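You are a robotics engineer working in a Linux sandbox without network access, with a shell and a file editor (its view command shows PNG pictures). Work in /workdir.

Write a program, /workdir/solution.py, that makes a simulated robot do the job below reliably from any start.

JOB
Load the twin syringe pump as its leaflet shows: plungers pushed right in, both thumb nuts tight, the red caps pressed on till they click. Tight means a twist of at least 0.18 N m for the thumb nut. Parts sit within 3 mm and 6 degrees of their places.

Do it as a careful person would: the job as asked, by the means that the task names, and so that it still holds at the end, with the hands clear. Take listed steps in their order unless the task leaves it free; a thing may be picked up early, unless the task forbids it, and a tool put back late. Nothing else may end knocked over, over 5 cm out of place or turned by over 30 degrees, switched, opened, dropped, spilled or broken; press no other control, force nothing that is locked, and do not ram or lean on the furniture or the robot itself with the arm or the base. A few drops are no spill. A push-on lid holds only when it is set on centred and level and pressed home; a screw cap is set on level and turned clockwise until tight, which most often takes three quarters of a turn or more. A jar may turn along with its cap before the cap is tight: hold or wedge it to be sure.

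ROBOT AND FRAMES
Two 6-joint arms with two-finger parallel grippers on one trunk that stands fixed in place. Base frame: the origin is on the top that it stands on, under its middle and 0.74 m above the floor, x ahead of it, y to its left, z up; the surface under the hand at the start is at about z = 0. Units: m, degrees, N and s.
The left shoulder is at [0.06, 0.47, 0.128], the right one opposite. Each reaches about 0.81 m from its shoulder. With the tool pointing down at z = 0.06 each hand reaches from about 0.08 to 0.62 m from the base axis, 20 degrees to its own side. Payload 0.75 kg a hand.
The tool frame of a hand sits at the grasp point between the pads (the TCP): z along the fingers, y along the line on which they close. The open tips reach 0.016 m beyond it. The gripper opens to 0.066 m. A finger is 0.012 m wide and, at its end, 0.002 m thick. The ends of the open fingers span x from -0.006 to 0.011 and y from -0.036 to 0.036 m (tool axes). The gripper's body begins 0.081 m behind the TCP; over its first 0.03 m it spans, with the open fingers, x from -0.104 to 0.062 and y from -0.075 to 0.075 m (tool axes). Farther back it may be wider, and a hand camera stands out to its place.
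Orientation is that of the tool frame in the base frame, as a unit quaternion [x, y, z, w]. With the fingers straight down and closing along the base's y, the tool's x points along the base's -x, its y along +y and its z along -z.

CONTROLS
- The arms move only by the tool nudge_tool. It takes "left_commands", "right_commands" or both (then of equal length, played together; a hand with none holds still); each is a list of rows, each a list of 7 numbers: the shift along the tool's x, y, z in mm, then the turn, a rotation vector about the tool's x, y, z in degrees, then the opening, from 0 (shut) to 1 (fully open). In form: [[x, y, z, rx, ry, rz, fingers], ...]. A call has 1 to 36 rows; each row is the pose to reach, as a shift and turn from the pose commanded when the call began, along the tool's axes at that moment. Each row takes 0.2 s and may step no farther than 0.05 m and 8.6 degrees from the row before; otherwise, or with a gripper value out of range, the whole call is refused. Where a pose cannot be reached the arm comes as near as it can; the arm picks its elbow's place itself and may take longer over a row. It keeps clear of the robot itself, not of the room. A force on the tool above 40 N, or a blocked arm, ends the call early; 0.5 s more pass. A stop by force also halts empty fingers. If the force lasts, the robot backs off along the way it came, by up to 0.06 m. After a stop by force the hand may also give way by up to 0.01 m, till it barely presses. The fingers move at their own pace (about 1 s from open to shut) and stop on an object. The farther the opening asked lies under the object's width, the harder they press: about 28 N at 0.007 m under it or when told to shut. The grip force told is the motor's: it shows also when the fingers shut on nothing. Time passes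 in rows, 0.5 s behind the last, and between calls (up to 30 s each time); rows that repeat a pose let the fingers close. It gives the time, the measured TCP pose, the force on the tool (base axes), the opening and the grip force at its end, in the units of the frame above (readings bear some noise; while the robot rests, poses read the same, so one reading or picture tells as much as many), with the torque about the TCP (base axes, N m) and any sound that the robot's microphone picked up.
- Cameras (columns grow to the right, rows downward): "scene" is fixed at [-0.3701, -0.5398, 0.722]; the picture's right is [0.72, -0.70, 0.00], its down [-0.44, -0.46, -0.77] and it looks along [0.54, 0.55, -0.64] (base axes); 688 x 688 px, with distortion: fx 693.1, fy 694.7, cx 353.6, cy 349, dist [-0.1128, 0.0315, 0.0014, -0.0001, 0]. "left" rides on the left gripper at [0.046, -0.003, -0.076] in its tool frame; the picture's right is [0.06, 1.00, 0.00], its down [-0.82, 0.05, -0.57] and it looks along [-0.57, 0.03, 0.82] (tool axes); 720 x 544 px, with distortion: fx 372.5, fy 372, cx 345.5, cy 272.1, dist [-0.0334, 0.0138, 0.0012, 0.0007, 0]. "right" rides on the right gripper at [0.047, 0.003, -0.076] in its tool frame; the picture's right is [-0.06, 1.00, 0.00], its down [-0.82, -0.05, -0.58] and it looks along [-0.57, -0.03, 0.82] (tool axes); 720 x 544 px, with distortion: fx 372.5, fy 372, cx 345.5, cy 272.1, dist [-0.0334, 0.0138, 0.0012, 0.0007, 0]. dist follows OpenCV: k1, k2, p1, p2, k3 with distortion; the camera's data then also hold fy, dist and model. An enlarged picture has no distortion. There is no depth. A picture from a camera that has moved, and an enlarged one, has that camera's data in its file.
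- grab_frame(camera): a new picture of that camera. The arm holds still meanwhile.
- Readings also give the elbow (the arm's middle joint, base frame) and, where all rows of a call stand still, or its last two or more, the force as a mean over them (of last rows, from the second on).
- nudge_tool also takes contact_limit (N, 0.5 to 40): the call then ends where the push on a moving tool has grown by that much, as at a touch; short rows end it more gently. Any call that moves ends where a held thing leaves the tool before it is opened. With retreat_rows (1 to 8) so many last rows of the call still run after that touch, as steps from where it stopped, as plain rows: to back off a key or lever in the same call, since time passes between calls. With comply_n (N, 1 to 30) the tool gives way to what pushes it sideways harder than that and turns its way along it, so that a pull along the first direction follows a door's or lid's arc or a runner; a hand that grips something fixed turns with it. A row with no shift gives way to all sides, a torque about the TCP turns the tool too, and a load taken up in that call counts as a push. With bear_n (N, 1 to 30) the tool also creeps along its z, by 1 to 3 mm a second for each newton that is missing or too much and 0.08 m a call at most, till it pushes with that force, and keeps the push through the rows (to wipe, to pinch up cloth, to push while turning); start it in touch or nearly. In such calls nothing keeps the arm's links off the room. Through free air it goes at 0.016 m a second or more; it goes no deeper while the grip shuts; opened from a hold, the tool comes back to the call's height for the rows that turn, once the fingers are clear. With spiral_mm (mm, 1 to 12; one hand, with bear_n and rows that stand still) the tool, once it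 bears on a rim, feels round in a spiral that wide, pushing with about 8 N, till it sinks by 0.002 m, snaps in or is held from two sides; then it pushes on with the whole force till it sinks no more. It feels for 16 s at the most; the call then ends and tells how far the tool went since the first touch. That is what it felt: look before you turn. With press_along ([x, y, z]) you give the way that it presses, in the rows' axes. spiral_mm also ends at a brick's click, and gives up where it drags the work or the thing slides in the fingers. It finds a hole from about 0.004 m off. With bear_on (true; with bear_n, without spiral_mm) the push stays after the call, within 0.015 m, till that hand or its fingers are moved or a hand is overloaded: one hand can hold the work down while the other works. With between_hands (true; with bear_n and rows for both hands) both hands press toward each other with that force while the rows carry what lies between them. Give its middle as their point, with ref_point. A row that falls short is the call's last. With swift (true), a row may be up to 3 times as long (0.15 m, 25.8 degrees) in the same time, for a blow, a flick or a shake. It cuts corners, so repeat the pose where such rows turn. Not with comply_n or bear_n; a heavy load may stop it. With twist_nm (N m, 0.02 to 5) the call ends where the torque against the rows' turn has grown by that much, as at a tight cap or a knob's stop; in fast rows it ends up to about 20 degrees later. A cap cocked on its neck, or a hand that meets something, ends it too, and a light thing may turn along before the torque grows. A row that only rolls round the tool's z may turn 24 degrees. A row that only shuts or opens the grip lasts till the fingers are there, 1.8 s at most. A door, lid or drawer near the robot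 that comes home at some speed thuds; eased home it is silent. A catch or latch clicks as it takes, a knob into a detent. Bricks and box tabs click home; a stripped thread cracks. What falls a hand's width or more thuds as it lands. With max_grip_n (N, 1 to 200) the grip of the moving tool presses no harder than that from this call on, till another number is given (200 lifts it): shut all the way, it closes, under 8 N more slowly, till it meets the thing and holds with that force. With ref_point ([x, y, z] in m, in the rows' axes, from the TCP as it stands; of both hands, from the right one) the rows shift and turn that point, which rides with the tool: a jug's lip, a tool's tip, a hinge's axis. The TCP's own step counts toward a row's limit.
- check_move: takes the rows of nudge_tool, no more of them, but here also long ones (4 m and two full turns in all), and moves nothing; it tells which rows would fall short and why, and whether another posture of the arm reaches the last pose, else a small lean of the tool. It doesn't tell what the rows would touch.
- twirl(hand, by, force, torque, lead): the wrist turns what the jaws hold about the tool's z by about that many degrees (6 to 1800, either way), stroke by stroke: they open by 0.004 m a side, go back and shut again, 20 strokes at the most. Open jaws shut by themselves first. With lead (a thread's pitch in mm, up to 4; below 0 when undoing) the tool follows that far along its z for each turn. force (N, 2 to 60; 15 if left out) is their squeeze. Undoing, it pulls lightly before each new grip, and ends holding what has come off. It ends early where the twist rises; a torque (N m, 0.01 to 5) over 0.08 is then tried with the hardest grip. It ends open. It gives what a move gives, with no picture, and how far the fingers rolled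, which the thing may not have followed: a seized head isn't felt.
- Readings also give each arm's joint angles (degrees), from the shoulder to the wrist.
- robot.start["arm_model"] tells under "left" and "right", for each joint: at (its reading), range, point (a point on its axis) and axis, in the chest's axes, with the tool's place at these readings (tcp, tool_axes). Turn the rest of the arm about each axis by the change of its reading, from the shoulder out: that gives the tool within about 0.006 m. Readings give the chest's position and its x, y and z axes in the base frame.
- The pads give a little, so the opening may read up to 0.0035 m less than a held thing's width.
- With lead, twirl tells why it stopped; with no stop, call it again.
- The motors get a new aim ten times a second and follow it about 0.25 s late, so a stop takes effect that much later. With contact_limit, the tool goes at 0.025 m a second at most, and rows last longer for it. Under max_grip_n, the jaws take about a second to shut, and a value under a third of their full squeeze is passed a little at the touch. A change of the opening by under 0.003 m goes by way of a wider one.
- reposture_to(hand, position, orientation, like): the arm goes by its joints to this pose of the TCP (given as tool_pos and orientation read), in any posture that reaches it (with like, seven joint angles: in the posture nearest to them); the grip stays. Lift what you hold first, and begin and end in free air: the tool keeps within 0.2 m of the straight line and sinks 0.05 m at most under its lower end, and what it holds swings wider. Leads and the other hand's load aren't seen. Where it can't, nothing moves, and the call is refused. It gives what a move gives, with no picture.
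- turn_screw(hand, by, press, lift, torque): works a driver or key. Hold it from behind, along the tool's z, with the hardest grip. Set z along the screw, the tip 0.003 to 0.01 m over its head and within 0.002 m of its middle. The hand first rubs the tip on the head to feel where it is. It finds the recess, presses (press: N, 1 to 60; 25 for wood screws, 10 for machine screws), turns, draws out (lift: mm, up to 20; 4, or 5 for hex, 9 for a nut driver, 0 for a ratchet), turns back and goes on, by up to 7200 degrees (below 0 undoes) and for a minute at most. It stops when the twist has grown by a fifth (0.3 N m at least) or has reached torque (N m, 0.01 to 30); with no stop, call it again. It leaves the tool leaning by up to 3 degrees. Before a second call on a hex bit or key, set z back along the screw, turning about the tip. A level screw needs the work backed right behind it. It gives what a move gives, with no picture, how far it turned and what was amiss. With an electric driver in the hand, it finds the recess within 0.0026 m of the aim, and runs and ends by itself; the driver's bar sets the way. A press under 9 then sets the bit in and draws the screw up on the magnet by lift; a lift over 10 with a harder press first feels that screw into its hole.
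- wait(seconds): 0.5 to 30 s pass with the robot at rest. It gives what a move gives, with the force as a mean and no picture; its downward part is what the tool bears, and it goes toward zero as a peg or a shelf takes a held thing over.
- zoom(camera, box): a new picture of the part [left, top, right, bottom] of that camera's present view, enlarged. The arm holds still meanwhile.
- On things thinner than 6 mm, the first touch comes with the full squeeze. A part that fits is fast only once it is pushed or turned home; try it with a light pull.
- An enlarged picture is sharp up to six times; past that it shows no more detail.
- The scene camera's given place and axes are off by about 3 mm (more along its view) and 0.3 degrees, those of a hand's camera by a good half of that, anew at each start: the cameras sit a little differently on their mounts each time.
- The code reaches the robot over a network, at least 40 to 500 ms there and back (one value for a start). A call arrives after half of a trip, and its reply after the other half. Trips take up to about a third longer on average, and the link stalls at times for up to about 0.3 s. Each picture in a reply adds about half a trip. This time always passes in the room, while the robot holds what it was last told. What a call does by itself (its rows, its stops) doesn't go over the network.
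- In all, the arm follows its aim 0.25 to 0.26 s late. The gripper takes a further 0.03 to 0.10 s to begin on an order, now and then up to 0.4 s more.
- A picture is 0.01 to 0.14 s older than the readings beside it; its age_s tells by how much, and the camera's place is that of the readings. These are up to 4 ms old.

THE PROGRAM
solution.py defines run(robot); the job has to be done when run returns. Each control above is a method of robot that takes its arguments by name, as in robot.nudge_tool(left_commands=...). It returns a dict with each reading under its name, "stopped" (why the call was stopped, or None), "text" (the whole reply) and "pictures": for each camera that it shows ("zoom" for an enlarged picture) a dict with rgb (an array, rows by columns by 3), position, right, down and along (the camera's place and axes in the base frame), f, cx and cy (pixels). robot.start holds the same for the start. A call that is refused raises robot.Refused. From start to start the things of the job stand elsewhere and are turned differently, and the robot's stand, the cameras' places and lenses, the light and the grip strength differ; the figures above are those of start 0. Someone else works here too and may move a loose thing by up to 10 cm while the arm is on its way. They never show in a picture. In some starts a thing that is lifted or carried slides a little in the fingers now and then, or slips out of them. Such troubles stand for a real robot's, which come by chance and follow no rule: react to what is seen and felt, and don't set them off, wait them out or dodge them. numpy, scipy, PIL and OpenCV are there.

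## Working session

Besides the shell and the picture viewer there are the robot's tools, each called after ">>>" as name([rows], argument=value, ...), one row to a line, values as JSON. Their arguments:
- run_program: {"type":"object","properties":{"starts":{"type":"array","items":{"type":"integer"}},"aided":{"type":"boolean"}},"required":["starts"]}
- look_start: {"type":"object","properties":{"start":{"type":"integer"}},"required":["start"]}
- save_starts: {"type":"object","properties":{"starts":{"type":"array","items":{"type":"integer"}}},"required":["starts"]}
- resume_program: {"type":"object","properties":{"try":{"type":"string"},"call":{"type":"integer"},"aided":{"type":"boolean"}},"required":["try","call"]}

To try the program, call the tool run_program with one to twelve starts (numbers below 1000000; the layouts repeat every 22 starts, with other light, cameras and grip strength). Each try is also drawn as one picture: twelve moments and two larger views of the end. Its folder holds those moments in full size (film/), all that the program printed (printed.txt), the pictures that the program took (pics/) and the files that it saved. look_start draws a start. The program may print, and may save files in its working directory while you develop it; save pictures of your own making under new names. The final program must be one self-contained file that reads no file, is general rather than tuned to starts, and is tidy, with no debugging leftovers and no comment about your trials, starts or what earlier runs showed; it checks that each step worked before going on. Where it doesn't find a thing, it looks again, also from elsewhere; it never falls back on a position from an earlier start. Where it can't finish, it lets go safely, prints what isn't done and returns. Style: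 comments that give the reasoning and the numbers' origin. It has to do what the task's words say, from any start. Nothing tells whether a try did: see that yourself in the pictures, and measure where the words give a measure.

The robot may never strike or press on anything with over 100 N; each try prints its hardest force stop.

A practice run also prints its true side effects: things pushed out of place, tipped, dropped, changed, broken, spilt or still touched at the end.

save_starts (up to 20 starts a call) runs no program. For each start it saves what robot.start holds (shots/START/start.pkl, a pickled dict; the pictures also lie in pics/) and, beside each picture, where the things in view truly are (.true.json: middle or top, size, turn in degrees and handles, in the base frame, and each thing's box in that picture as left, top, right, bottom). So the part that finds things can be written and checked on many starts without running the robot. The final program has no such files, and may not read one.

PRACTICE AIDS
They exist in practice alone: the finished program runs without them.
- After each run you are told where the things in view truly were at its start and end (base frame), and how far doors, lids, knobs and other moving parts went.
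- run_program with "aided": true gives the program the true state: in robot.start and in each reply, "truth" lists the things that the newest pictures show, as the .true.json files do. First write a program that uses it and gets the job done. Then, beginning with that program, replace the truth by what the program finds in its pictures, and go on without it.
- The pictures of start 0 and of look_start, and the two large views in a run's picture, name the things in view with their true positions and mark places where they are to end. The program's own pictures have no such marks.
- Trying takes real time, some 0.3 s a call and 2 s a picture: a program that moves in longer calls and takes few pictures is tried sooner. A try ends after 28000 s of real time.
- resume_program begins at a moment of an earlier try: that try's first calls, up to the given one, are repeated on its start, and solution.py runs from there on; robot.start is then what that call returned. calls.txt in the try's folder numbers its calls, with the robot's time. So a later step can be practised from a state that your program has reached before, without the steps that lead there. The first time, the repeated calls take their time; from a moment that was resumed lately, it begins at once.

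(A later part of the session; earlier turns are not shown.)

```bash
cd /workdir && ls && ls src dev && wc -l src/*
```

```text
build.sh
dev
pics
runs
shots
solution.py
src
start0
dev:
P.json
__pycache__
ba.py
bench.py
cover.py
err.pkl
err7.pkl
err8.pkl
faces.py
finds.py
flips.py
geometry_old.py
j.py
kin.py
l.py
last.sh
lib.py
lib0.py
m.py
models_dev.py
mount.pkl
moved.py
off.py
p.py
plot.py
poses.pkl
r.py
scenes.py
sheet.py
sub.py
sv.py
t_find.py
tail.py
unused.py
v.py
vision_old.py
x1.py
x2.py
x3.py
x4.py
x5.py
x6.py
x7.py
x8.py
z.py

src:
10_geometry.py
20_models.py
30_vision.py
35_belief.py
40_arm.py
45_world.py
50_plan.py
55_find.py
60_task.py
70_job.py
   165 src/10_geometry.py
   193 src/20_models.py
   292 src/30_vision.py
    86 src/35_belief.py
   289 src/40_arm.py
   161 src/45_world.py
   331 src/50_plan.py
   190 src/55_find.py
   257 src/60_task.py
   264 src/70_job.py
  2228 total
```

```bash
cd /workdir && cat src/10_geometry* src/20_models*
```

```text
"""Loads the twin syringe pump in its leaflet's order: two barrels, the clamp bar and its thumb nut,
two plungers, the yoke and its thumb nut, two caps.

Every thing has a model. It is found by its colours, and its pose is then measured by fitting the
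model's edges to the pictures. A part goes to its seat by looks and moves, since the arms are some
degrees off their readings, and is pushed home by feel. Each step is checked by picture, sound or
torque; after a slip, a drop or a miss the hands are cleared and the part is looked for anew.
"""
import collections
import functools
import itertools
import re

import cv2
import numpy as np
from scipy.optimize import linprog
from scipy.spatial.distance import cdist
from scipy.spatial.transform import Rotation

MM = 0.001
X, Y, Z = np.eye(3)


# ----------------------------------------------------------------------------------------------
# Geometry. Poses are 4 x 4 matrices; a twist is (shift in m, turn in rad) in a pose's own axes.
# ----------------------------------------------------------------------------------------------

def rot(axis, degrees):
    return cv2.Rodrigues(np.radians(degrees) * np.asarray(axis, float))[0]


def frame(R=np.eye(3), p=(0, 0, 0)):
    T = np.eye(4)
    T[:3, :3], T[:3, 3] = R, p
    return T


def shift(p):
    return frame(p=p)


def spin(axis, degrees):
    return frame(rot(axis, degrees))


def inv(T):
    return frame(T[:3, :3].T, -T[:3, :3].T @ T[:3, 3])


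def apply(T, points):
    return np.asarray(points) @ np.swapaxes(T[..., :3, :3], -1, -2) + (T[:, None, :3, 3] if T.ndim > 2
                                                                      else T[:3, 3])


def skew(v):
    return np.cross(np.eye(3), np.asarray(v)[..., None, :])


def from_twist(twist):
    """The screw motion of a twist, or of each in an array of them."""
    turn = np.linalg.norm(twist[..., 3:], axis=-1)[..., None, None] + 1e-7
    K = skew(twist[..., 3:]) / turn
    T = np.tile(np.eye(4), twist.shape[:-1] + (1, 1))
    T[..., :3, :3] += np.sin(turn) * K + (1 - np.cos(turn)) * K @ K
    swept = np.eye(3) + (1 - np.cos(turn)) / turn * K + (1 - np.sin(turn) / turn) * K @ K
    T[..., :3, 3:] = swept @ twist[..., :3, None]
    return T


def step_between(A, B):
    """Shift (m) and rotation vector (rad) from pose A to pose B, in A's axes."""
    D = inv(A) @ B
    return np.r_[D[:3, 3], Rotation.from_matrix(D[:3, :3]).as_rotvec()]


def between(A, B, share):
    step = step_between(A, B) * share
    return A @ frame(cv2.Rodrigues(step[3:])[0], step[:3])


def adjoint(T):
    """Carries a twist from the axes of T to the axes that T is given in."""
    R = T[:3, :3]
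    return np.block([[R, skew(T[:3, 3]) @ R], [np.zeros((3, 3)), R]])


def apart(A, B):
    """Distance (m) and angle (degrees) between two poses."""
    step = step_between(A, B)
    return np.linalg.norm(step[:3]), np.degrees(np.linalg.norm(step[3:]))


def unit(v):
    return np.asarray(v) / (np.linalg.norm(v, axis=-1, keepdims=True) + 1e-12)


def angle(a, b):
    return np.degrees(np.arccos(np.clip(unit(a) @ unit(b), -1, 1)))


def turn_onto(a, b):
    """The smallest rotation that takes direction a to direction b."""
    return rot(unit(np.cross(a, b)), angle(a, b))


def spread(mm, degrees):
    """Covariance of a twist from standard deviations (one number, or one an axis)."""
    return np.diag(np.r_[np.ones(3) * mm * MM, np.radians(np.ones(3) * degrees)] ** 2)


class Solid:
    """A convex piece of a model, lofted through rings (mm) with equally many corners."""

    def __init__(self, paint, *rings):
        self.paint = paint
        self.corners = np.concatenate(rings) * MM
        n, layers = len(rings[0]), len(rings)
        faces = [list(range(n)), list(range(n * (layers - 1), n * layers))]
        for k, i in itertools.product(range(layers - 1), range(n)):
            j = (i + 1) % n
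            faces.append([k * n + i, k * n + j, k * n + n + j, k * n + n + i])
        self.middle = self.corners.mean(0)
        normals, offsets, sides = [], [], {}
        for f, face in enumerate(faces):
            p = self.corners[face]
            normal = unit(np.cross(p - p[0], np.roll(p, -1, 0) - p[0]).sum(0) * 1e6)
            normal *= np.sign(normal @ (p.mean(0) - self.middle))
            normals.append(normal)
            offsets.append(normal @ p.mean(0))
            for edge in zip(face, face[1:] + face[:1]):
                sides.setdefault(tuple(sorted(edge)), []).append(f)
        self.normals, self.offsets = np.array(normals), np.array(offsets)
        self.edges, self.sides = np.array(list(sides)), np.array(list(sides.values()))
        # Faces that meet at under 35 degrees stand for a smooth surface: no line shows there.
        a, b = self.normals[self.sides.T]
        self.sharp = (a * b).sum(1) < np.cos(np.radians(35))

    def pierce(self, origin, rays):
        """How far along each ray the solid begins (inf for a miss), and at which face."""
        slope = rays @ self.normals.T
        slope[np.abs(slope) < 1e-12] = 1e-12
        reach = (self.offsets - self.normals @ origin) / slope
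        entering = np.where(slope < 0, reach, -np.inf)
        first, last = entering.max(1), np.where(slope > 0, reach, np.inf).min(1)
        return np.where((first < last) & (first > 0), first, np.inf), entering.argmax(1)

    def distance(self, points):
        """Distance from the solid (a lower bound near its edges); negative inside."""
        return (points @ self.normals.T - self.offsets).max(-1)


def rectangle(x0, x1, y0, y1, z):
    return np.array([[x0, y0, z], [x1, y0, z], [x1, y1, z], [x0, y1, z]], float)


def box(paint, x0, x1, y0, y1, z0, z1):
    return Solid(paint, rectangle(x0, x1, y0, y1, z0), rectangle(x0, x1, y0, y1, z1))


def turned(paint, profile, axis='y', at=(0, 0), sides=32):
    """A body of revolution; profile lists (place along the axis, radius)."""
    a = np.arange(sides) * 2 * np.pi / sides
    order = [0, 2, 1] if axis == 'y' else [0, 1, 2]
    return Solid(paint, *[np.c_[at[0] + r * np.cos(a), at[1] + r * np.sin(a), np.full(sides, h)]
                          [:, order] for h, r in profile])
# ----------------------------------------------------------------------------------------------
# Models, in mm, measured on the things themselves with the hand cameras.
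# ----------------------------------------------------------------------------------------------

# Colours (red, green, blue) in even light. Steel mirrors its surroundings and has none of its own.
PAINTS = {
    'mat': (.36, .46, .42), 'board': (.5, .51, .52), 'dark': (.2, .2, .2), 'knurled': (.27, .27, .27),
    'black': (.04, .04, .04), 'white': (.8, .79, .73), 'bright': (.72, .72, .72), 'seal': (.97, .97, .95),
    'glass': (.54, .56, .55), 'blue': (.17, .24, .42), 'red': (.76, .28, .25), 'orange': (.92, .57, .31),
    'green': (.28, .55, .4), 'steel': None, 'hole': None}


class Shape:
    """A kind of thing: `solids` as the cameras see it, `bulk` as the hands must go round it.

    `rests` are the turns with which it can lie; they become poses on the plane z = 0.
    """

    wedges = ()

    def __init__(self, name, solids, bulk, rests=(np.eye(4),)):
        self.name, self.solids, self.bulk = name, solids, bulk
        self.corners = np.concatenate([solid.corners for solid in bulk])
        self.middle = (self.corners.min(0) + self.corners.max(0)) / 2
        self.rests = [self.lying(turn) for turn in rests]

    def lying(self, turn):
        return shift(-np.r_[apply(turn, self.middle)[:2], apply(turn, self.corners)[:, 2].min()]) @ turn


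def notched(x0, x1, y0, y1, bottom, vertex, top, notches):
    """A dark rail with right-angled V notches."""
    wide = top - vertex
    feet = zip((x0, *notches), (*notches, x1))
    crests = zip((x0, *np.add(notches, wide)), (*np.subtract(notches, wide), x1))
    return [box('dark', x0, x1, y0, y1, bottom, vertex)] + [
        Solid('dark', rectangle(*foot, y0, y1, vertex), rectangle(*crest, y0, y1, top))
        for foot, crest in zip(feet, crests)]


def pump_shape():
    """Origin in the middle of the case's bottom, on 7 mm feet; y points the way the nozzles do."""
    def rounded(inset, z):
        turns = np.radians([quarter + a for quarter in (0, 90, 180, 270) for a in (0, 30, 60, 90)])
        centres = np.repeat([[1, 1], [-1, 1], [-1, -1], [1, -1]], 4, 0) * [57.5, 120]
        return np.c_[centres + (5 - inset) * np.c_[np.cos(turns), np.sin(turns)], np.full(16, z)]
    top = 45.4
    case = Solid('white', rounded(0, 0), *[rounded(4.9 * (1 - np.cos(a)), top - 4.9 * (1 - np.sin(a)))
                                           for a in np.radians([0, 30, 60, 90])])
    saddles = [piece for y in ((0, 22), (64.1, 74)) for piece in notched(-54, 54, *y, top, 61.6, 73.1, (-34, 34))]
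    plate = Solid('steel', rectangle(-54, 54, -10.1, -6.1, top), rectangle(-54, 54, -10.1, -6.1, 64.5),
                  rectangle(-54, 54, -10.1, -7.5, 66.3))
    carriage = [box('dark', -53.8, 53.8, -81.9, -51.4, top, 58.7),
                box('dark', -45.8, 45.8, -108, -100.4, top, 58.6)]
    posts, studs = [], []
    for y, a, b, (foot, shoulder, head) in ((12, 10, 4, (73.1, 90.5, 92.3)),
                                            (-66.2, 4, 9, (58.7, 76.5, 79))):
        posts.append(Solid('steel', *[rectangle(-a + c, a - c, y - b + c, y + b - c, z)
                                      for c, z in ((0, foot), (0, shoulder), (1.5, head))]))
        studs.append(turned('steel', [(head, 2.9), (104.5, 2.9), (105.5, 2)], 'z', (0, y), 16))
    rods = [turned('steel', [(-100.4, r), (-10.1, r)], 'y', (x, 51.8), 16)
            for x, r in ((-39, 2), (0, 4), (39, 2))]
    bulk = [box('white', -62.5, 62.5, -125, 125, -7, top), box('steel', -41, 41, -100, -11, top, 54),
            box('steel', -3, 3, 9, 15, 90, 108), box('steel', -3, 3, -69, -63, 79, 108), plate]
    return Shape('pump', [case, plate] + saddles + carriage + posts + studs + rods,
                 bulk + saddles + carriage + posts)


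def board_shape():
    """The board on which barrels, plungers and caps are laid out, with its rails."""
    solids = [box('board', -109.6, 109.6, -159.7, 159.7, 0, 9.7)]
    solids += notched(-95, -20, -28, -12, 9.7, 19.9, 23.3, (-80, -35))
    for y in ((54, 62), (118, 126)):
        solids += notched(-100, -10, *y, 9.7, 15.6, 24.1, (-80, -30)) + notched(5, 95, *y, 9.7, 19.2, 25.1, (25, 75))
    return Shape('board', solids, solids)


def leaflet_shape():
    """An A3 sheet that leans back by 30 degrees over its foot; its drawings' green and orange mark it."""
    def slab(paint, y0, y1, low, high, front):
        return Solid(paint, *[rectangle(v / 2 + front, v / 2 + front + 1, y0, y1, v * .866) for v in (low, high)])
    return Shape('leaflet', [slab('white', -210, 210, 0, 298, 0), slab('green', -143, -119, 13, 70, -.3),
                             slab('green', 65, 93, 45, 76, -.3), slab('orange', -99, -86, 12, 71, -.3)],
                 [Solid('white', rectangle(-12, 200, -222, 222, 0), rectangle(140, 160, -222, 222, 270))])


def pinch(point, depth, yaws, leans):
    """Tool poses that pinch at this point, the fingertips going `depth` past it.

    The pads' middle is 2 mm along the tool's x and their ends are 16 mm along its z. A lean turns
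    the tool about the line on which it closes, which the pads allow on flat and round sides alike.
    """
    return np.array([shift(np.array(point) * MM) @ spin(Z, yaw) @ spin(Y, 180 - lean)
                     @ shift(np.array([-2, 0, depth - 16 - 5 * abs(np.sin(np.radians(lean)))]) * MM)
                     for yaw in yaws for lean in leans])


class Part(Shape):
    """A loose part. `twins` are the turns that leave it the same.

    `grips` lists (width, tool poses): the first of them can bring it to its seat, the others serve
    when it has fallen badly. It is laid down in its first rest or, where the hand cannot turn it
    that far, in one of `halfway`: from these it tips the right way, or is taken once more.
    """

    def __init__(self, name, solids, bulk, rests, twins, grips, halfway=()):
        super().__init__(name, solids, bulk, rests)
        self.twins, self.lays = np.array(twins), self.rests[:1] + [self.lying(turn) for turn in halfway]
        self.axis = unit(step_between(*twins[:2])[3:]) if len(twins) > 4 else np.zeros(3)  # of a round part
        self.grips = np.concatenate([poses for _, poses in grips])
        self.widths = np.concatenate([np.full(len(poses), width * MM) for width, poses in grips])
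        self.seating = len(grips[0][1])
        # Fallen into a gap it stays at any slant; a fit of the edges finds that from 11 degrees off.
        for pose in (self.lying(spin(X, slant)) for slant in np.arange(0, 360, 22.5)):
            if not any(self.alike(pose, other) for other in (*self.rests, *self.wedges)):
                self.wedges += (pose,)

    def flip(self, axis):
        return shift(self.middle) @ spin(axis, 180) @ shift(-self.middle)

    def alike(self, one, other, within=20):
        """Whether two poses have the same side up, to so many degrees."""
        return angle((one @ self.twins)[:, 2, :3], other[2, :3]).min() < within


def round_part(name, pieces, hole, tilts, grips, halfway=()):
    """A part turned about y, its origin in the end that faces the pump's carriage."""
    solids = [turned(paint, profile) for paint, profile in pieces]
    solids += [turned('hole', [(-.02, hole), (0, hole)])] if hole else []
    bulk = [turned(paint, [profile[0], profile[-1]], sides=8) for paint, profile in pieces]
    return Part(name, solids, bulk, [spin(X, tilt) for tilt in tilts], [spin(Y, a) for a in range(0, 360, 10)],
                grips, halfway)


def flipped(axis, height):
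    return shift(Z * height / 2 * MM) @ spin(axis, 180) @ shift(-Z * height / 2 * MM)


LEANS, ALL_ROUND, ACROSS, ALONG = range(-50, 51, 10), range(-180, 180, 15), (90, -90), (0, 180)
PUMP, BOARD, LEAFLET = FIXTURES = pump_shape(), board_shape(), leaflet_shape()
BARREL = round_part(  # held between the two saddles
    'barrel', [('blue', [(0, 14.8), (3.9, 14.8)]), ('glass', [(3.9, 9.5), (81.1, 9.5)]),
               ('blue', [(81.1, 9.4), (85.1, 9.4)]), ('blue', [(85.1, 4.9), (91.4, 4.9)]),
               ('steel', [(91.4, 2), (98.5, 2)])],
    9.4, (-3.8,), [(19, pinch((0, y, 0), depth, ACROSS, LEANS)) for y, depth in ((48, 9), (20, 5), (48, 3), (74, 4))])
PLUNGER = round_part(  # held on the 40 mm that stay out, its tip in the camera's view
    'plunger', [('blue', [(0, 10.8), (4.8, 10.8)]), ('bright', [(4.8, 6.8), (113.4, 6.8)]),
                ('seal', [(113.4, 7.1), (123.8, 7.1), (125, 6)])],
    # At each lean the fingers go midway between its thumb pad and the rail that it lies on.
    0, (-1.8,), [(13.5, np.concatenate([pinch((0, 18 + lean / 10, 0), 9, (90,), (lean,)) for lean in LEANS[4:]]))]
    + [(13.5, pinch((0, y, 0), 4, ACROSS, LEANS)) for y in (20, 48, 76, 104)])
CAP = round_part(  # its rail is 6 mm under its axis
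    'cap', [('red', [(0, 6), (.5, 6.52), (21.5, 6.52), (22, 6)])],
    4.3, (0, 90, -90), [(13, pinch((0, 13, 0), 3.5, ACROSS, LEANS)), (22, pinch((0, 11, 0), 2.5, ALONG, (0,)))]
    + [(13, pinch((0, y, 0), 2.5, ACROSS, ALL_ROUND[6:19])) for y in (6, 16)],
    [spin(X, 40), spin(X, -40)])  # it falls flat from up to 60 degrees
BAR = Part(
    'clamp bar', [box('orange', -47.9, 47.9, -7.9, 7.9, 0, 8.2), box('hole', -10.6, 10.6, -4.7, 4.7, -.02, 8.22)],
    [box('orange', x, x + 24, -8, 8, 0, 8.2) for x in range(-48, 48, 24)],
    [np.eye(4), spin(X, 90)], [np.eye(4), spin(Z, 180), flipped(X, 8.2), flipped(Y, 8.2)],
    [(16, pinch((x, 0, 4), 2.5, ALONG, LEANS)) for x in (0, 22, 41)]
    + [(8.2, spin(X, 90) @ pinch((x, 4.1, 0), 1, ALONG, LEANS)) for x in (18, 41)],
    [spin(X, 50), spin(X, -50)])  # it falls flat from up to 63 degrees
YOKE = Part(
    'yoke', [box('green', -52, 52, -13.9, 14.8, 0, 34.6), box('green', -52, 52, 14.8, 29.9, 29.1, 34.6),
             box('black', -4.7, 4.7, -9.7, 9.7, -.02, 34.62)]
    + [box('green', *x, 24.6, 29.9, 0, 29.1) for x in ((-52, -43.4), (-24.7, 24.7), (43.4, 52))],
    [box('green', x, x + 26, -14, 30, 0, 34.6) for x in range(-52, 52, 26)],
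    [np.eye(4), spin(X, 180), spin(X, 90), spin(X, -90), spin(Y, 90), spin(Y, -90)], [np.eye(4)],
    [(44, pinch((0, 8, 19), 4, ALONG, LEANS))]
    + [(44, pinch((x, 8, 17), 4, ALONG, ALL_ROUND)) for x in (-45, -18, 18, 45)]
    + [(34.6, spin(X, 90) @ pinch((x, 17.3, -4), 4, ALONG, ALL_ROUND)) for x in (-45, -18, 18, 45)]
    + [(47.3, side @ pinch((x, 0, 34.6), 7, ACROSS, LEANS[3:8]))  # one finger in the slot, one on an end
       for x in (-28.35, 28.35) for side in (np.eye(4), flipped(Y, 34.6))],
    [spin(Y, 90), spin(Y, -90)])  # standing on an end, it can be taken across either pair of sides
NUT = Part(  # held on the wrist's axis
    'thumb nut', [turned('knurled', [(4, 12.7), (14, 12.7)], 'z'), turned('dark', [(0, 6.5), (4, 6.5)], 'z'),
                  turned('black', [(-.02, 3.3), (14.02, 3.3)], 'z', sides=16)],
    [turned('dark', [(0, 13), (14, 13)], 'z', sides=8)],
    [np.eye(4), spin(X, 90), spin(X, 180)], [spin(Z, a) for a in range(0, 360, 15)],
    [(26, pinch((0, 0, 7), 4, (0,), (0,)) @ shift(2 * MM * X)), (26, pinch((0, 0, 9), 3, (0,), ALL_ROUND)),
     (26, pinch((0, 0, 10), 2.5, (0,), np.arange(-37.5, 38, 15)))],
    [spin(X, 45), spin(X, 100)])  # it falls flat from up to 70 degrees


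def finger_solids(opening):
    """The two fingers in the tool's frame; the first of each three is its pointed end."""
    h = opening / MM / 2 - 0.15
    sections = [rectangle(-2, 8, h, h + 1.6, 16), rectangle(-15.7, 15.8, h + 3.8, h + 17.2, -22),
                rectangle(-30, 22, h + 7.8, h + 34, -62), rectangle(-10, 22, h + 10, h + 40, -38),
                rectangle(-30, 25, h + 8, h + 40, -64)]
    return [Solid('black', sections[a] * [1, side, 1], sections[b] * [1, side, 1])
            for side in (1, -1) for a, b in ((0, 1), (1, 2), (3, 4))]
```

```bash
cd /workdir && cat src/50_plan*
```

```text
# ----------------------------------------------------------------------------------------------
# Planning: which hand takes a part how, and by which way it gets there without touching anything.
# ----------------------------------------------------------------------------------------------

def probes(solids, spacing):
    """Points along the edges of these solids."""
    points = []
    for solid in solids:
        for a, b in solid.corners[solid.edges]:
            points.append(np.linspace(a, b, int(np.linalg.norm(b - a) / spacing) + 2))
    return np.unique(np.concatenate(points).round(4), axis=0)


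# The gripper's body is a cross: the fingers' rail, the camera, a housing opposite, the wrist behind.
GRIPPER = [box('black', -42, 42, -77, 77, -111, -75), box('black', 25, 68, -22, 22, -105, -63),
           box('black', -108, -30, -32, 32, -150, -85), turned('black', [(-200, 40), (-111, 40)], 'z', sides=6)]
GRIPPER_CORNERS = np.concatenate([solid.corners for solid in GRIPPER])
# The robot's own fixtures: the camera mast, leaning back from the origin, and an arm's foot.
MAST = [turned('black', [(0, 52), (30, 52)], 'z', sides=8),
        Solid('black', rectangle(-25, 25, -25, 25, 30), rectangle(-125, -75, -25, 25, 400))]
FOOT = [turned('black', [(0, 105), (20, 105)], 'z', sides=8), turned('black', [(20, 60), (160, 60)], 'z', sides=8)]
# Radius and height (m) of two cylinders about an arm's foot into which check_move lets no part of its hand.
KEEP_OUT = (0.111, 0.078), (0.06, 0.137)
# The bench beyond the mat's right end belongs to another job, whose things stand up to 90 mm high.
NEIGHBOUR = [box('dark', 220, 600, -400, -15, 0, 90)]

TABLE = np.array([[-0.12, -0.62], [0.62, 0.62]])  # the corners of what the hands can reach of it


@functools.cache
def hand_model(opening):
    """The solids of a hand, and points on them that lie closest together at the fingertips."""
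    fingers = finger_solids(opening)
    return fingers + GRIPPER, np.r_[probes(fingers[0::3], 0.008), probes(fingers[1::3] + fingers[2::3], 0.025),
                                    probes(GRIPPER, 0.035)]


class Room:
    """What a hand has to keep clear of, as things stand now."""

    def __init__(self, world, without=None, hands=(), margin=6 * MM):
        self.margin = margin  # the room that the gripper's body needs more than the fingertips
        self.placed = [(MAST, np.eye(4))] + [(FOOT, shift(arm.shoulder * [1, 1, 0])) for arm in world.arms]
        self.placed += [(NEIGHBOUR, shift(world.mat_end * Y))]
        self.placed += [(GRIPPER + finger_solids(arm.opening), arm.pose()) for arm in hands]
        self.placed += [(thing.shape.bulk, thing.pose()) for thing in world.known() if thing is not without]
        self.corners = np.concatenate([apply(pose, s.corners) for solids, pose in self.placed for s in solids])

    def distance(self, points, beyond=0.03):
        """How far each point is from the table or a thing; far ones just get `beyond`."""
        flat = points.reshape(-1, 3)
        distance = np.minimum(flat[:, 2], beyond)
        for solids, pose in self.placed:
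            local = apply(inv(pose), flat)
            corners = np.concatenate([solid.corners for solid in solids])
            near = np.flatnonzero(np.all((local > corners.min(0) - beyond) & (local < corners.max(0) + beyond), 1))
            for solid in solids if len(near) else ():
                distance[near] = np.minimum(distance[near], solid.distance(local[near]))
        return distance.reshape(points.shape[:-1])

    def floor(self):
        """A function that tells the height of what stands at points of the table."""
        cell = 2 * MM
        heights = np.zeros((np.ptp(TABLE, axis=0)[::-1] / cell).astype(int), np.float32)
        pieces = [apply(pose, solid.corners) for solids, pose in self.placed for solid in solids]
        for corners in sorted(pieces, key=lambda corners: corners[:, 2].max()):
            outline = cv2.convexHull(((corners[:, :2] - TABLE[0]) / cell).astype(np.int32))
            cv2.fillConvexPoly(heights, outline, corners[:, 2].max())

        def height(points):
            u = np.clip((points[..., :2] - TABLE[0]) / cell, 0, np.array(heights.shape[::-1]) - 1).astype(int)
            return heights[u[..., 1], u[..., 0]]
        return height

    def clearance(self, arm, tools, opening, load=None):
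        """The room to spare at each tool pose."""
        solids, points = hand_model(round(opening, 3))
        x, y, z = np.moveaxis(apply(tools, points) - arm.shoulder * [1, 1, 0], -1, 0)
        from_foot = np.min([np.maximum(np.hypot(x, y) - radius, z - top) for radius, top in KEEP_OUT], (0, 2))
        margin = self.margin * np.clip(-points[:, 2] / 0.08, 0, 1)
        if load is not None:
            carried = apply(load.local, probes(load.shape.bulk, 0.012))
            points, margin = np.r_[points, carried], np.r_[margin, np.zeros(len(carried))]
        spare = np.minimum((self.distance(apply(tools, points)) - margin).min(1), from_foot - 8 * MM)
        spare = np.minimum(spare, self.distance(arm.forearms(tools), 0.07).min(1) - 0.04)
        near = np.linalg.norm(self.corners - tools[:, None, :3, 3], axis=2).min(0) < 0.17
        if near.any():
            corners = apply(np.linalg.inv(tools), self.corners[near])
            for solid in solids:
                spare = np.minimum(spare, solid.distance(corners).min(1) - self.margin / 1.5 * (solid in GRIPPER))
        return spare


def strain(arm, tools):
    """What speaks against each tool pose: a lean, a stretched or folded arm, a twisted wrist."""
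    cost = np.full(tools.shape[:-2], np.inf)
    down = (tools[..., 2, 2] < -0.45) & (np.abs(tools[..., 2, 1]) < 0.66)
    if down.any():
        T = tools[down]
        q = arm.angles_for(T)
        lean = np.degrees(np.arccos(np.minimum(-T[:, 2, 2], 1)))
        terms = [lean / 30, (lean / 35) ** 2, np.degrees(np.arcsin(T[:, 2, 1])) / 8,
                 np.maximum(65 - q[:, 2], 0) / 18, np.maximum(q[:, 2] - 150, 0) / 12,
                 np.maximum(45 - q[:, 4], 0) / 20, q[:, 5] / 130]
        cost[down] = np.where(np.all((q > LOWEST + 4) & (q < HIGHEST - 4), 1), np.square(terms).sum(0), np.inf)
    return cost


def staleness(arm, tools):
    """The cost of being like a pose that was tried before: within some 30 mm and 50 degrees of it."""
    likeness = [np.exp(-((tools - spent)[..., :3, :] ** 2).sum(-2) @ [0.7, 0.7, 0.7, 0.03 ** -2])
                for spent in arm.spent]
    return 6 * np.sum(likeness, 0)


def stances(arm, room, tools, opening, approach):
    """The cost of each tool pose, counting the room on its approach. The first axis lists choices
    of which one is enough, so of very many poses only the least strained are checked."""
    cost = strain(arm, tools)
    cases = max(np.isfinite(cost).any(0).sum(), 1)
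    np.put_along_axis(cost, np.argsort(cost, 0)[max(1000 // cases, 3):], np.inf, 0)
    for offset in approach:
        open_ = np.isfinite(cost)
        if open_.any():
            moved = shift(offset) @ tools[open_]
            spare = room.clearance(arm, moved, opening)
            fine = (spare > -0.5 * MM) & arm.reaches(moved)
            cost[open_] += np.where(fine, np.maximum(1 - spare / (4 * MM), 0) ** 2, np.inf)
    return cost


FROM_ABOVE = [0 * Z, 0.025 * Z, 0.055 * Z]
RELAY_COST = 3  # as bad as a lean of 38 degrees
# How much wider than a part the fingers stand: to take it, to take it in a tight place, to let it go.
WIDE, TIGHT, LOOSE = 17 * MM, 6 * MM, 10 * MM

Hold = collections.namedtuple('Hold', 'cost arm grip twin opening')


def holds(world, room, shape, pose, count, gape, approach):
    """For each hand and each of a part's first `count` grips, the best way to hold it at this pose."""
    found = []
    for arm, width in itertools.product(world.arms, np.unique(shape.widths[:count])):
        grips = np.flatnonzero(shape.widths[:count] == width)
        tools = pose @ shape.twins[:, None] @ shape.grips[grips]
        costs = stances(arm, room, tools, width + gape, approach) + staleness(arm, tools)
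        found += [Hold(cost.min(), arm, grip, shape.twins[cost.argmin()], width + gape)
                  for grip, cost in zip(grips, costs.T) if np.isfinite(cost.min())]
    return found


def clear_spots(world, room, shape, lay, arms):
    """Poses in which a part lies free, in reach of these arms and well ahead of the mast."""
    board, slab, usual = world.board.pose(), BOARD.solids[0], lay is shape.lays[0]
    grid = np.mgrid[0.1:0.4:0.015 if len(arms) > 1 else 0.03, -0.42:0.43:0.02].reshape(2, -1).T
    grid = grid[np.all([np.hypot(*(grid - arm.shoulder[:2]).T) < 0.62 for arm in arms], 0) & (np.hypot(*grid.T) > 0.12)]
    poses = np.array([shift([*place, 0]) @ spin(Z, yaw) for place in grid
                      for yaw in range(0, 360, 360 if shape is NUT and usual else 30)])
    outline = apply(lay, probes(shape.bulk, 0.015)) * [1, 1, 0]
    on_board = slab.distance(apply(inv(board) @ poses, outline + 0.005 * Z)).max(1) < -0.004
    poses[on_board, 2, 3] = slab.corners[:, 2].max()
    if shape in (BAR, YOKE) and usual:  # long enough to lie across a pair of rails, between their notches
        poses = np.r_[poses, [board @ shift(np.array(place) * MM) @ spin(Z, yaw)
                              for place in ((-55, 90, 24.1), (50, 90, 25.1)) for yaw in (90, -90)]]
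    # Taken 9 mm up, the outline is 9 mm from what bears it: nothing else may come nearer.
    return poses[room.distance(apply(poses, outline + 0.009 * Z)).min(1) > 0.008] @ lay


def most_upright(shape, lay, hold):
    """The tool poses of a hold that lean least as the part is laid in this way, and what that costs."""
    tools = shape.twins @ shape.grips[hold.grip]
    lean = np.degrees(np.arccos(np.clip(-(lay @ tools)[:, 2, 2], -1, 1)))
    lean[apply(lay @ tools, GRIPPER_CORNERS)[..., 2].min(1) < 6 * MM] = np.inf  # it would touch the table
    return hold.cost + (lean.min() / 30) ** 2, hold, tools[lean <= lean.min() + 0.5]


def relay(world, room, shape, lay, ends, best):
    """The spot at which a hold of each of `ends` is easiest, if that costs less than `best`;
    gives the cost, the spot and the hold of the first end."""
    # Each end keeps its eight best grips. Strain is quickly told, so it sets the order of the spots.
    ends = [sorted((most_upright(shape, lay, hold) for hold in end), key=lambda choice: choice[0])[:8] for end in ends]
    result = best, None, None
    if sum(end[0][0] for end in ends) + RELAY_COST >= best:
        return result
    spots = clear_spots(world, room, shape, lay, {end[0][1].arm for end in ends})
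    least = sum(np.min([hold.cost + strain(hold.arm, spots @ tools[:, None]).min(0) for _, hold, tools in end], 0)
                for end in ends) + RELAY_COST
    for tried, n in enumerate(np.argsort(least)[:150]):
        if least[n] >= result[0] - 0.01 * tried:  # the longer the search, the more a spot has to promise
            break
        # The second hand gets 3 mm more room a side: the part may come to lie that far off.
        costs = [[hold.cost + stances(hold.arm, room, spots[n] @ tools, shape.widths[hold.grip] + gape,
                                      FROM_ABOVE[::2]).min()
                  for _, hold, tools in end] for end, gape in zip(ends, (LOOSE, WIDE + 6 * MM))]
        cost = sum(map(min, costs)) + RELAY_COST
        if cost < result[0]:
            result = cost, spots[n], ends[0][np.argmin(costs[0])][1]
    return result


def stages(world, shape, pose, gives):
    """The ways in which a part at this pose can usefully be laid down: for each the lay, the holds
    that can go on from there (none where it tips over by itself), and a cost for the moves to come."""
    def rank(pose):
        return next((k for k, lay in enumerate(shape.lays) if shape.alike(pose, lay)), len(shape.lays))
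    yield shape.lays[0], [gives], 0
    anyhow = [Hold(0, arm, grip, None, None) for arm in world.arms for grip in range(len(shape.grips))]
    # Left about the way up that it is, it can at least be put where there is room to turn it.
    for lay, further in [(lay, 12) for lay in shape.lays[1:rank(pose)]] + [
            (rest, 100) for rest in shape.rests[1:] if shape.alike(pose, rest, 70)]:
        onward = [[hold._replace(cost=min(most_upright(shape, better, hold)[0] for better in shape.lays[:rank(lay)]))
                   for hold in anyhow]] if any(shape.alike(lay, rest) for rest in shape.rests) else []
        yield lay, onward, further


def plan(world, part, seat, approach, movable):
    """The next move of a part toward its seat: a hold and None to bring it there, or a hold and a
    spot to lay it down where a hand can take it as the seat needs. None and None if no hand fits."""
    shape, room = part.shape, Room(world, part)
    gives = holds(world, room, shape, seat, shape.seating, LOOSE, approach)
    if not gives:
        raise Trouble(f'no hand can get at the place of the {part.name}')
    best = np.inf, None, None
    # The usual grips first; then all, with the fingers less open; last of all with no margin round the hand.
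    for count, gape, narrow, extra in ((shape.seating, WIDE, room, 0), (len(shape.grips), TIGHT, room, 4),
                                       (len(shape.grips), TIGHT, Room(world, part, margin=0), 200)):
        if best[0] < extra + RELAY_COST:
            break
        takes = [take._replace(cost=take.cost + extra)
                 for take in holds(world, narrow, shape, part.pose(), count, gape, FROM_ABOVE)]
        choices = [(take.cost + give.cost, None, take) for take in takes for give in gives if take[1:3] == give[1:3]]
        best = min([best] + choices, key=lambda choice: choice[0])
        for lay, onward, further in stages(world, shape, part.pose(), gives) if takes and movable else ():
            cost, spot, take = relay(world, room, shape, lay, [takes] + onward, best[0] - further)
            if take:
                best = cost + further, spot, take
            if not extra:
                break
    if best[2]: say('plan', part.name, 'cost %.1f' % best[0], best[2].arm.name, 'grip', best[2].grip, 'gape %.0f' % ((best[2].opening - shape.widths[best[2].grip]) * 1e3), best[1] is not None and np.r_[best[1][:3, 3] * 1e3, best[1][2, :3]])
    return best[2], best[1]


def set_aside(world, arm, wanted):
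    """A tool pose at which a hand can lay its part down: as wanted, or else near there.

    A part that has pivoted far in the fingers goes down aslant, and drops level when let go.
    """
    part, shape, room = arm.load, arm.load.shape, Room(world, arm.load)
    places = itertools.chain([wanted[None]], (clear_spots(world, room, shape, lay, [arm]) for lay in shape.lays))
    for spots in places:
        spots, choices = (spots[:, None] @ shape.twins).reshape(-1, 4, 4), []
        for slant in (0, 15, -15, 30, -30, 50, -50) if len(spots) else ():
            tools = spots @ inv(part.local) @ spin(Y, slant)
            lowest = [apply(poses, shape.corners)[..., 2].min(1) for poses in (spots, tools @ part.local)]
            tools[:, 2, 3] += lowest[0] - lowest[1]
            cost = stances(arm, room, tools, arm.width + LOOSE, FROM_ABOVE) + (slant / 12) ** 2
            cost += np.linalg.norm(spots[:, :3, 3] - wanted[:3, 3], axis=1) / 0.2
            choices.append((cost.min(), tools[cost.argmin()]))
            cost, tool = min(choices, key=lambda choice: choice[0])
            if cost < 3:
                break
        if choices and np.isfinite(cost):
            return tool
    raise Trouble(f'there is nowhere to lay the {part.name} down')


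def tool_pose(point, facing, lean=0):
    """Fingers down, the camera looking toward the heading `facing`, the fingers leaning that way."""
    return shift(point) @ spin(Z, facing) @ spin(Y, 180 - lean)


def lookout(world, point, distance):
    """The arm and tool pose from which a hand's camera best sees a point, well above its fingers."""
    room, choices = Room(world), []
    for arm in (arm for arm in world.arms if arm.load is None):
        sighted = apply(arm.eye.local, distance * unit([0, -0.36, 1]))
        tools = np.array([tool_pose(point, facing, lean) @ shift(-sighted)
                          for facing in range(0, 360, 20) for lean in (-25, -10, 5, 20)])
        cost = strain(arm, tools) + np.where(room.clearance(arm, tools, FULL_OPENING) > 0.02, 0, np.inf)
        cost += np.abs(arm.angles_for(tools) - arm.angles).max(1) / 60 + staleness(arm, tools)
        choices.append((cost.min(), arm, tools[cost.argmin()]))
    cost, arm, tool = min(choices, key=lambda choice: choice[0])
    return (arm, tool) if np.isfinite(cost) else None


def raised(arm, angles, height):
    """A posture this much higher, drawn in toward the shoulder where the arm is too short."""
    pose = shift(height * Z) @ arm.pose(angles)
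    wrist = pose[:3, 3] - HAND * pose[:3, 2] - arm.shoulder
    out = np.hypot(*wrist[:2])
    pose[:2, 3] -= wrist[:2] / out * max(out - np.sqrt(max(0.57 ** 2 - wrist[2] ** 2, 0.01)), 0)
    return arm.angles_for(pose) if height else angles


def sweep(arm, stops):
    """Readings a row apart through these postures: at most 28 mm and 6.5 degrees, eased at the ends."""
    fine = np.concatenate([np.linspace(a, b, 24)[1:] for a, b in zip(stops, stops[1:])])
    fine = np.r_[stops[:1], fine]
    poses = [arm.forward(q) for q in fine]
    run = np.cumsum([0] + [max(d / 0.028, a / 6.5) + 1e-6 for d, a in map(apart, poses, poses[1:])])
    rows = int(run[-1]) + 4
    speed = np.minimum(np.minimum(np.arange(1, rows + 1), np.arange(rows, 0, -1)) / 3, 1)
    marks = np.cumsum(speed) / speed.sum() * run[-1]
    return np.transpose([np.interp(marks, run, joint) for joint in fine.T])


def route(world, arm, pose):
    """A free way to a tool pose: straight in the joints, over what lies between, or round the mast."""
    room = Room(world, arm.load, [other for other in world.arms if other is not arm])
    goal = arm.angles_for(pose)
    ends = room.clearance(arm, np.array([arm.pose(), pose]), arm.opening, arm.load)
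    best, heights = None, (0, .04, .09, .15, .22)
    for first, second, detour in sorted(itertools.product(heights, heights, (0, .1)), key=sum):
        stops = [arm.angles, raised(arm, arm.angles, first), raised(arm, goal, second), goal]
        if detour:
            halfway = arm.pose((stops[1] + stops[2]) / 2)
            halfway[0, 3] = 0.2  # between the mast and the leaflet
            stops.insert(2, arm.angles_for(halfway))
        path = sweep(arm, [stops[0], *np.clip(stops[1:], LOWEST, HIGHEST)])
        tools = np.array([arm.pose(q) for q in path])
        # Under way the arm trails and sags by a centimetre or two; near the ends less will do.
        gone = np.linalg.norm(tools[:, None, :3, 3] - [arm.pose()[:3, 3], pose[:3, 3]], axis=2)
        wanted = np.minimum((ends - 3 * MM + 0.25 * gone).min(1), 0.02)
        lacking = (wanted - room.clearance(arm, tools, arm.opening, arm.load)).max()
        if best is None or lacking < best[0]:
            best = lacking, path
        if lacking < 0:
            break
    if best[0] > 0.012:
        raise Trouble(f'there is no free way for the {arm.name} arm')
    return best[1]
```

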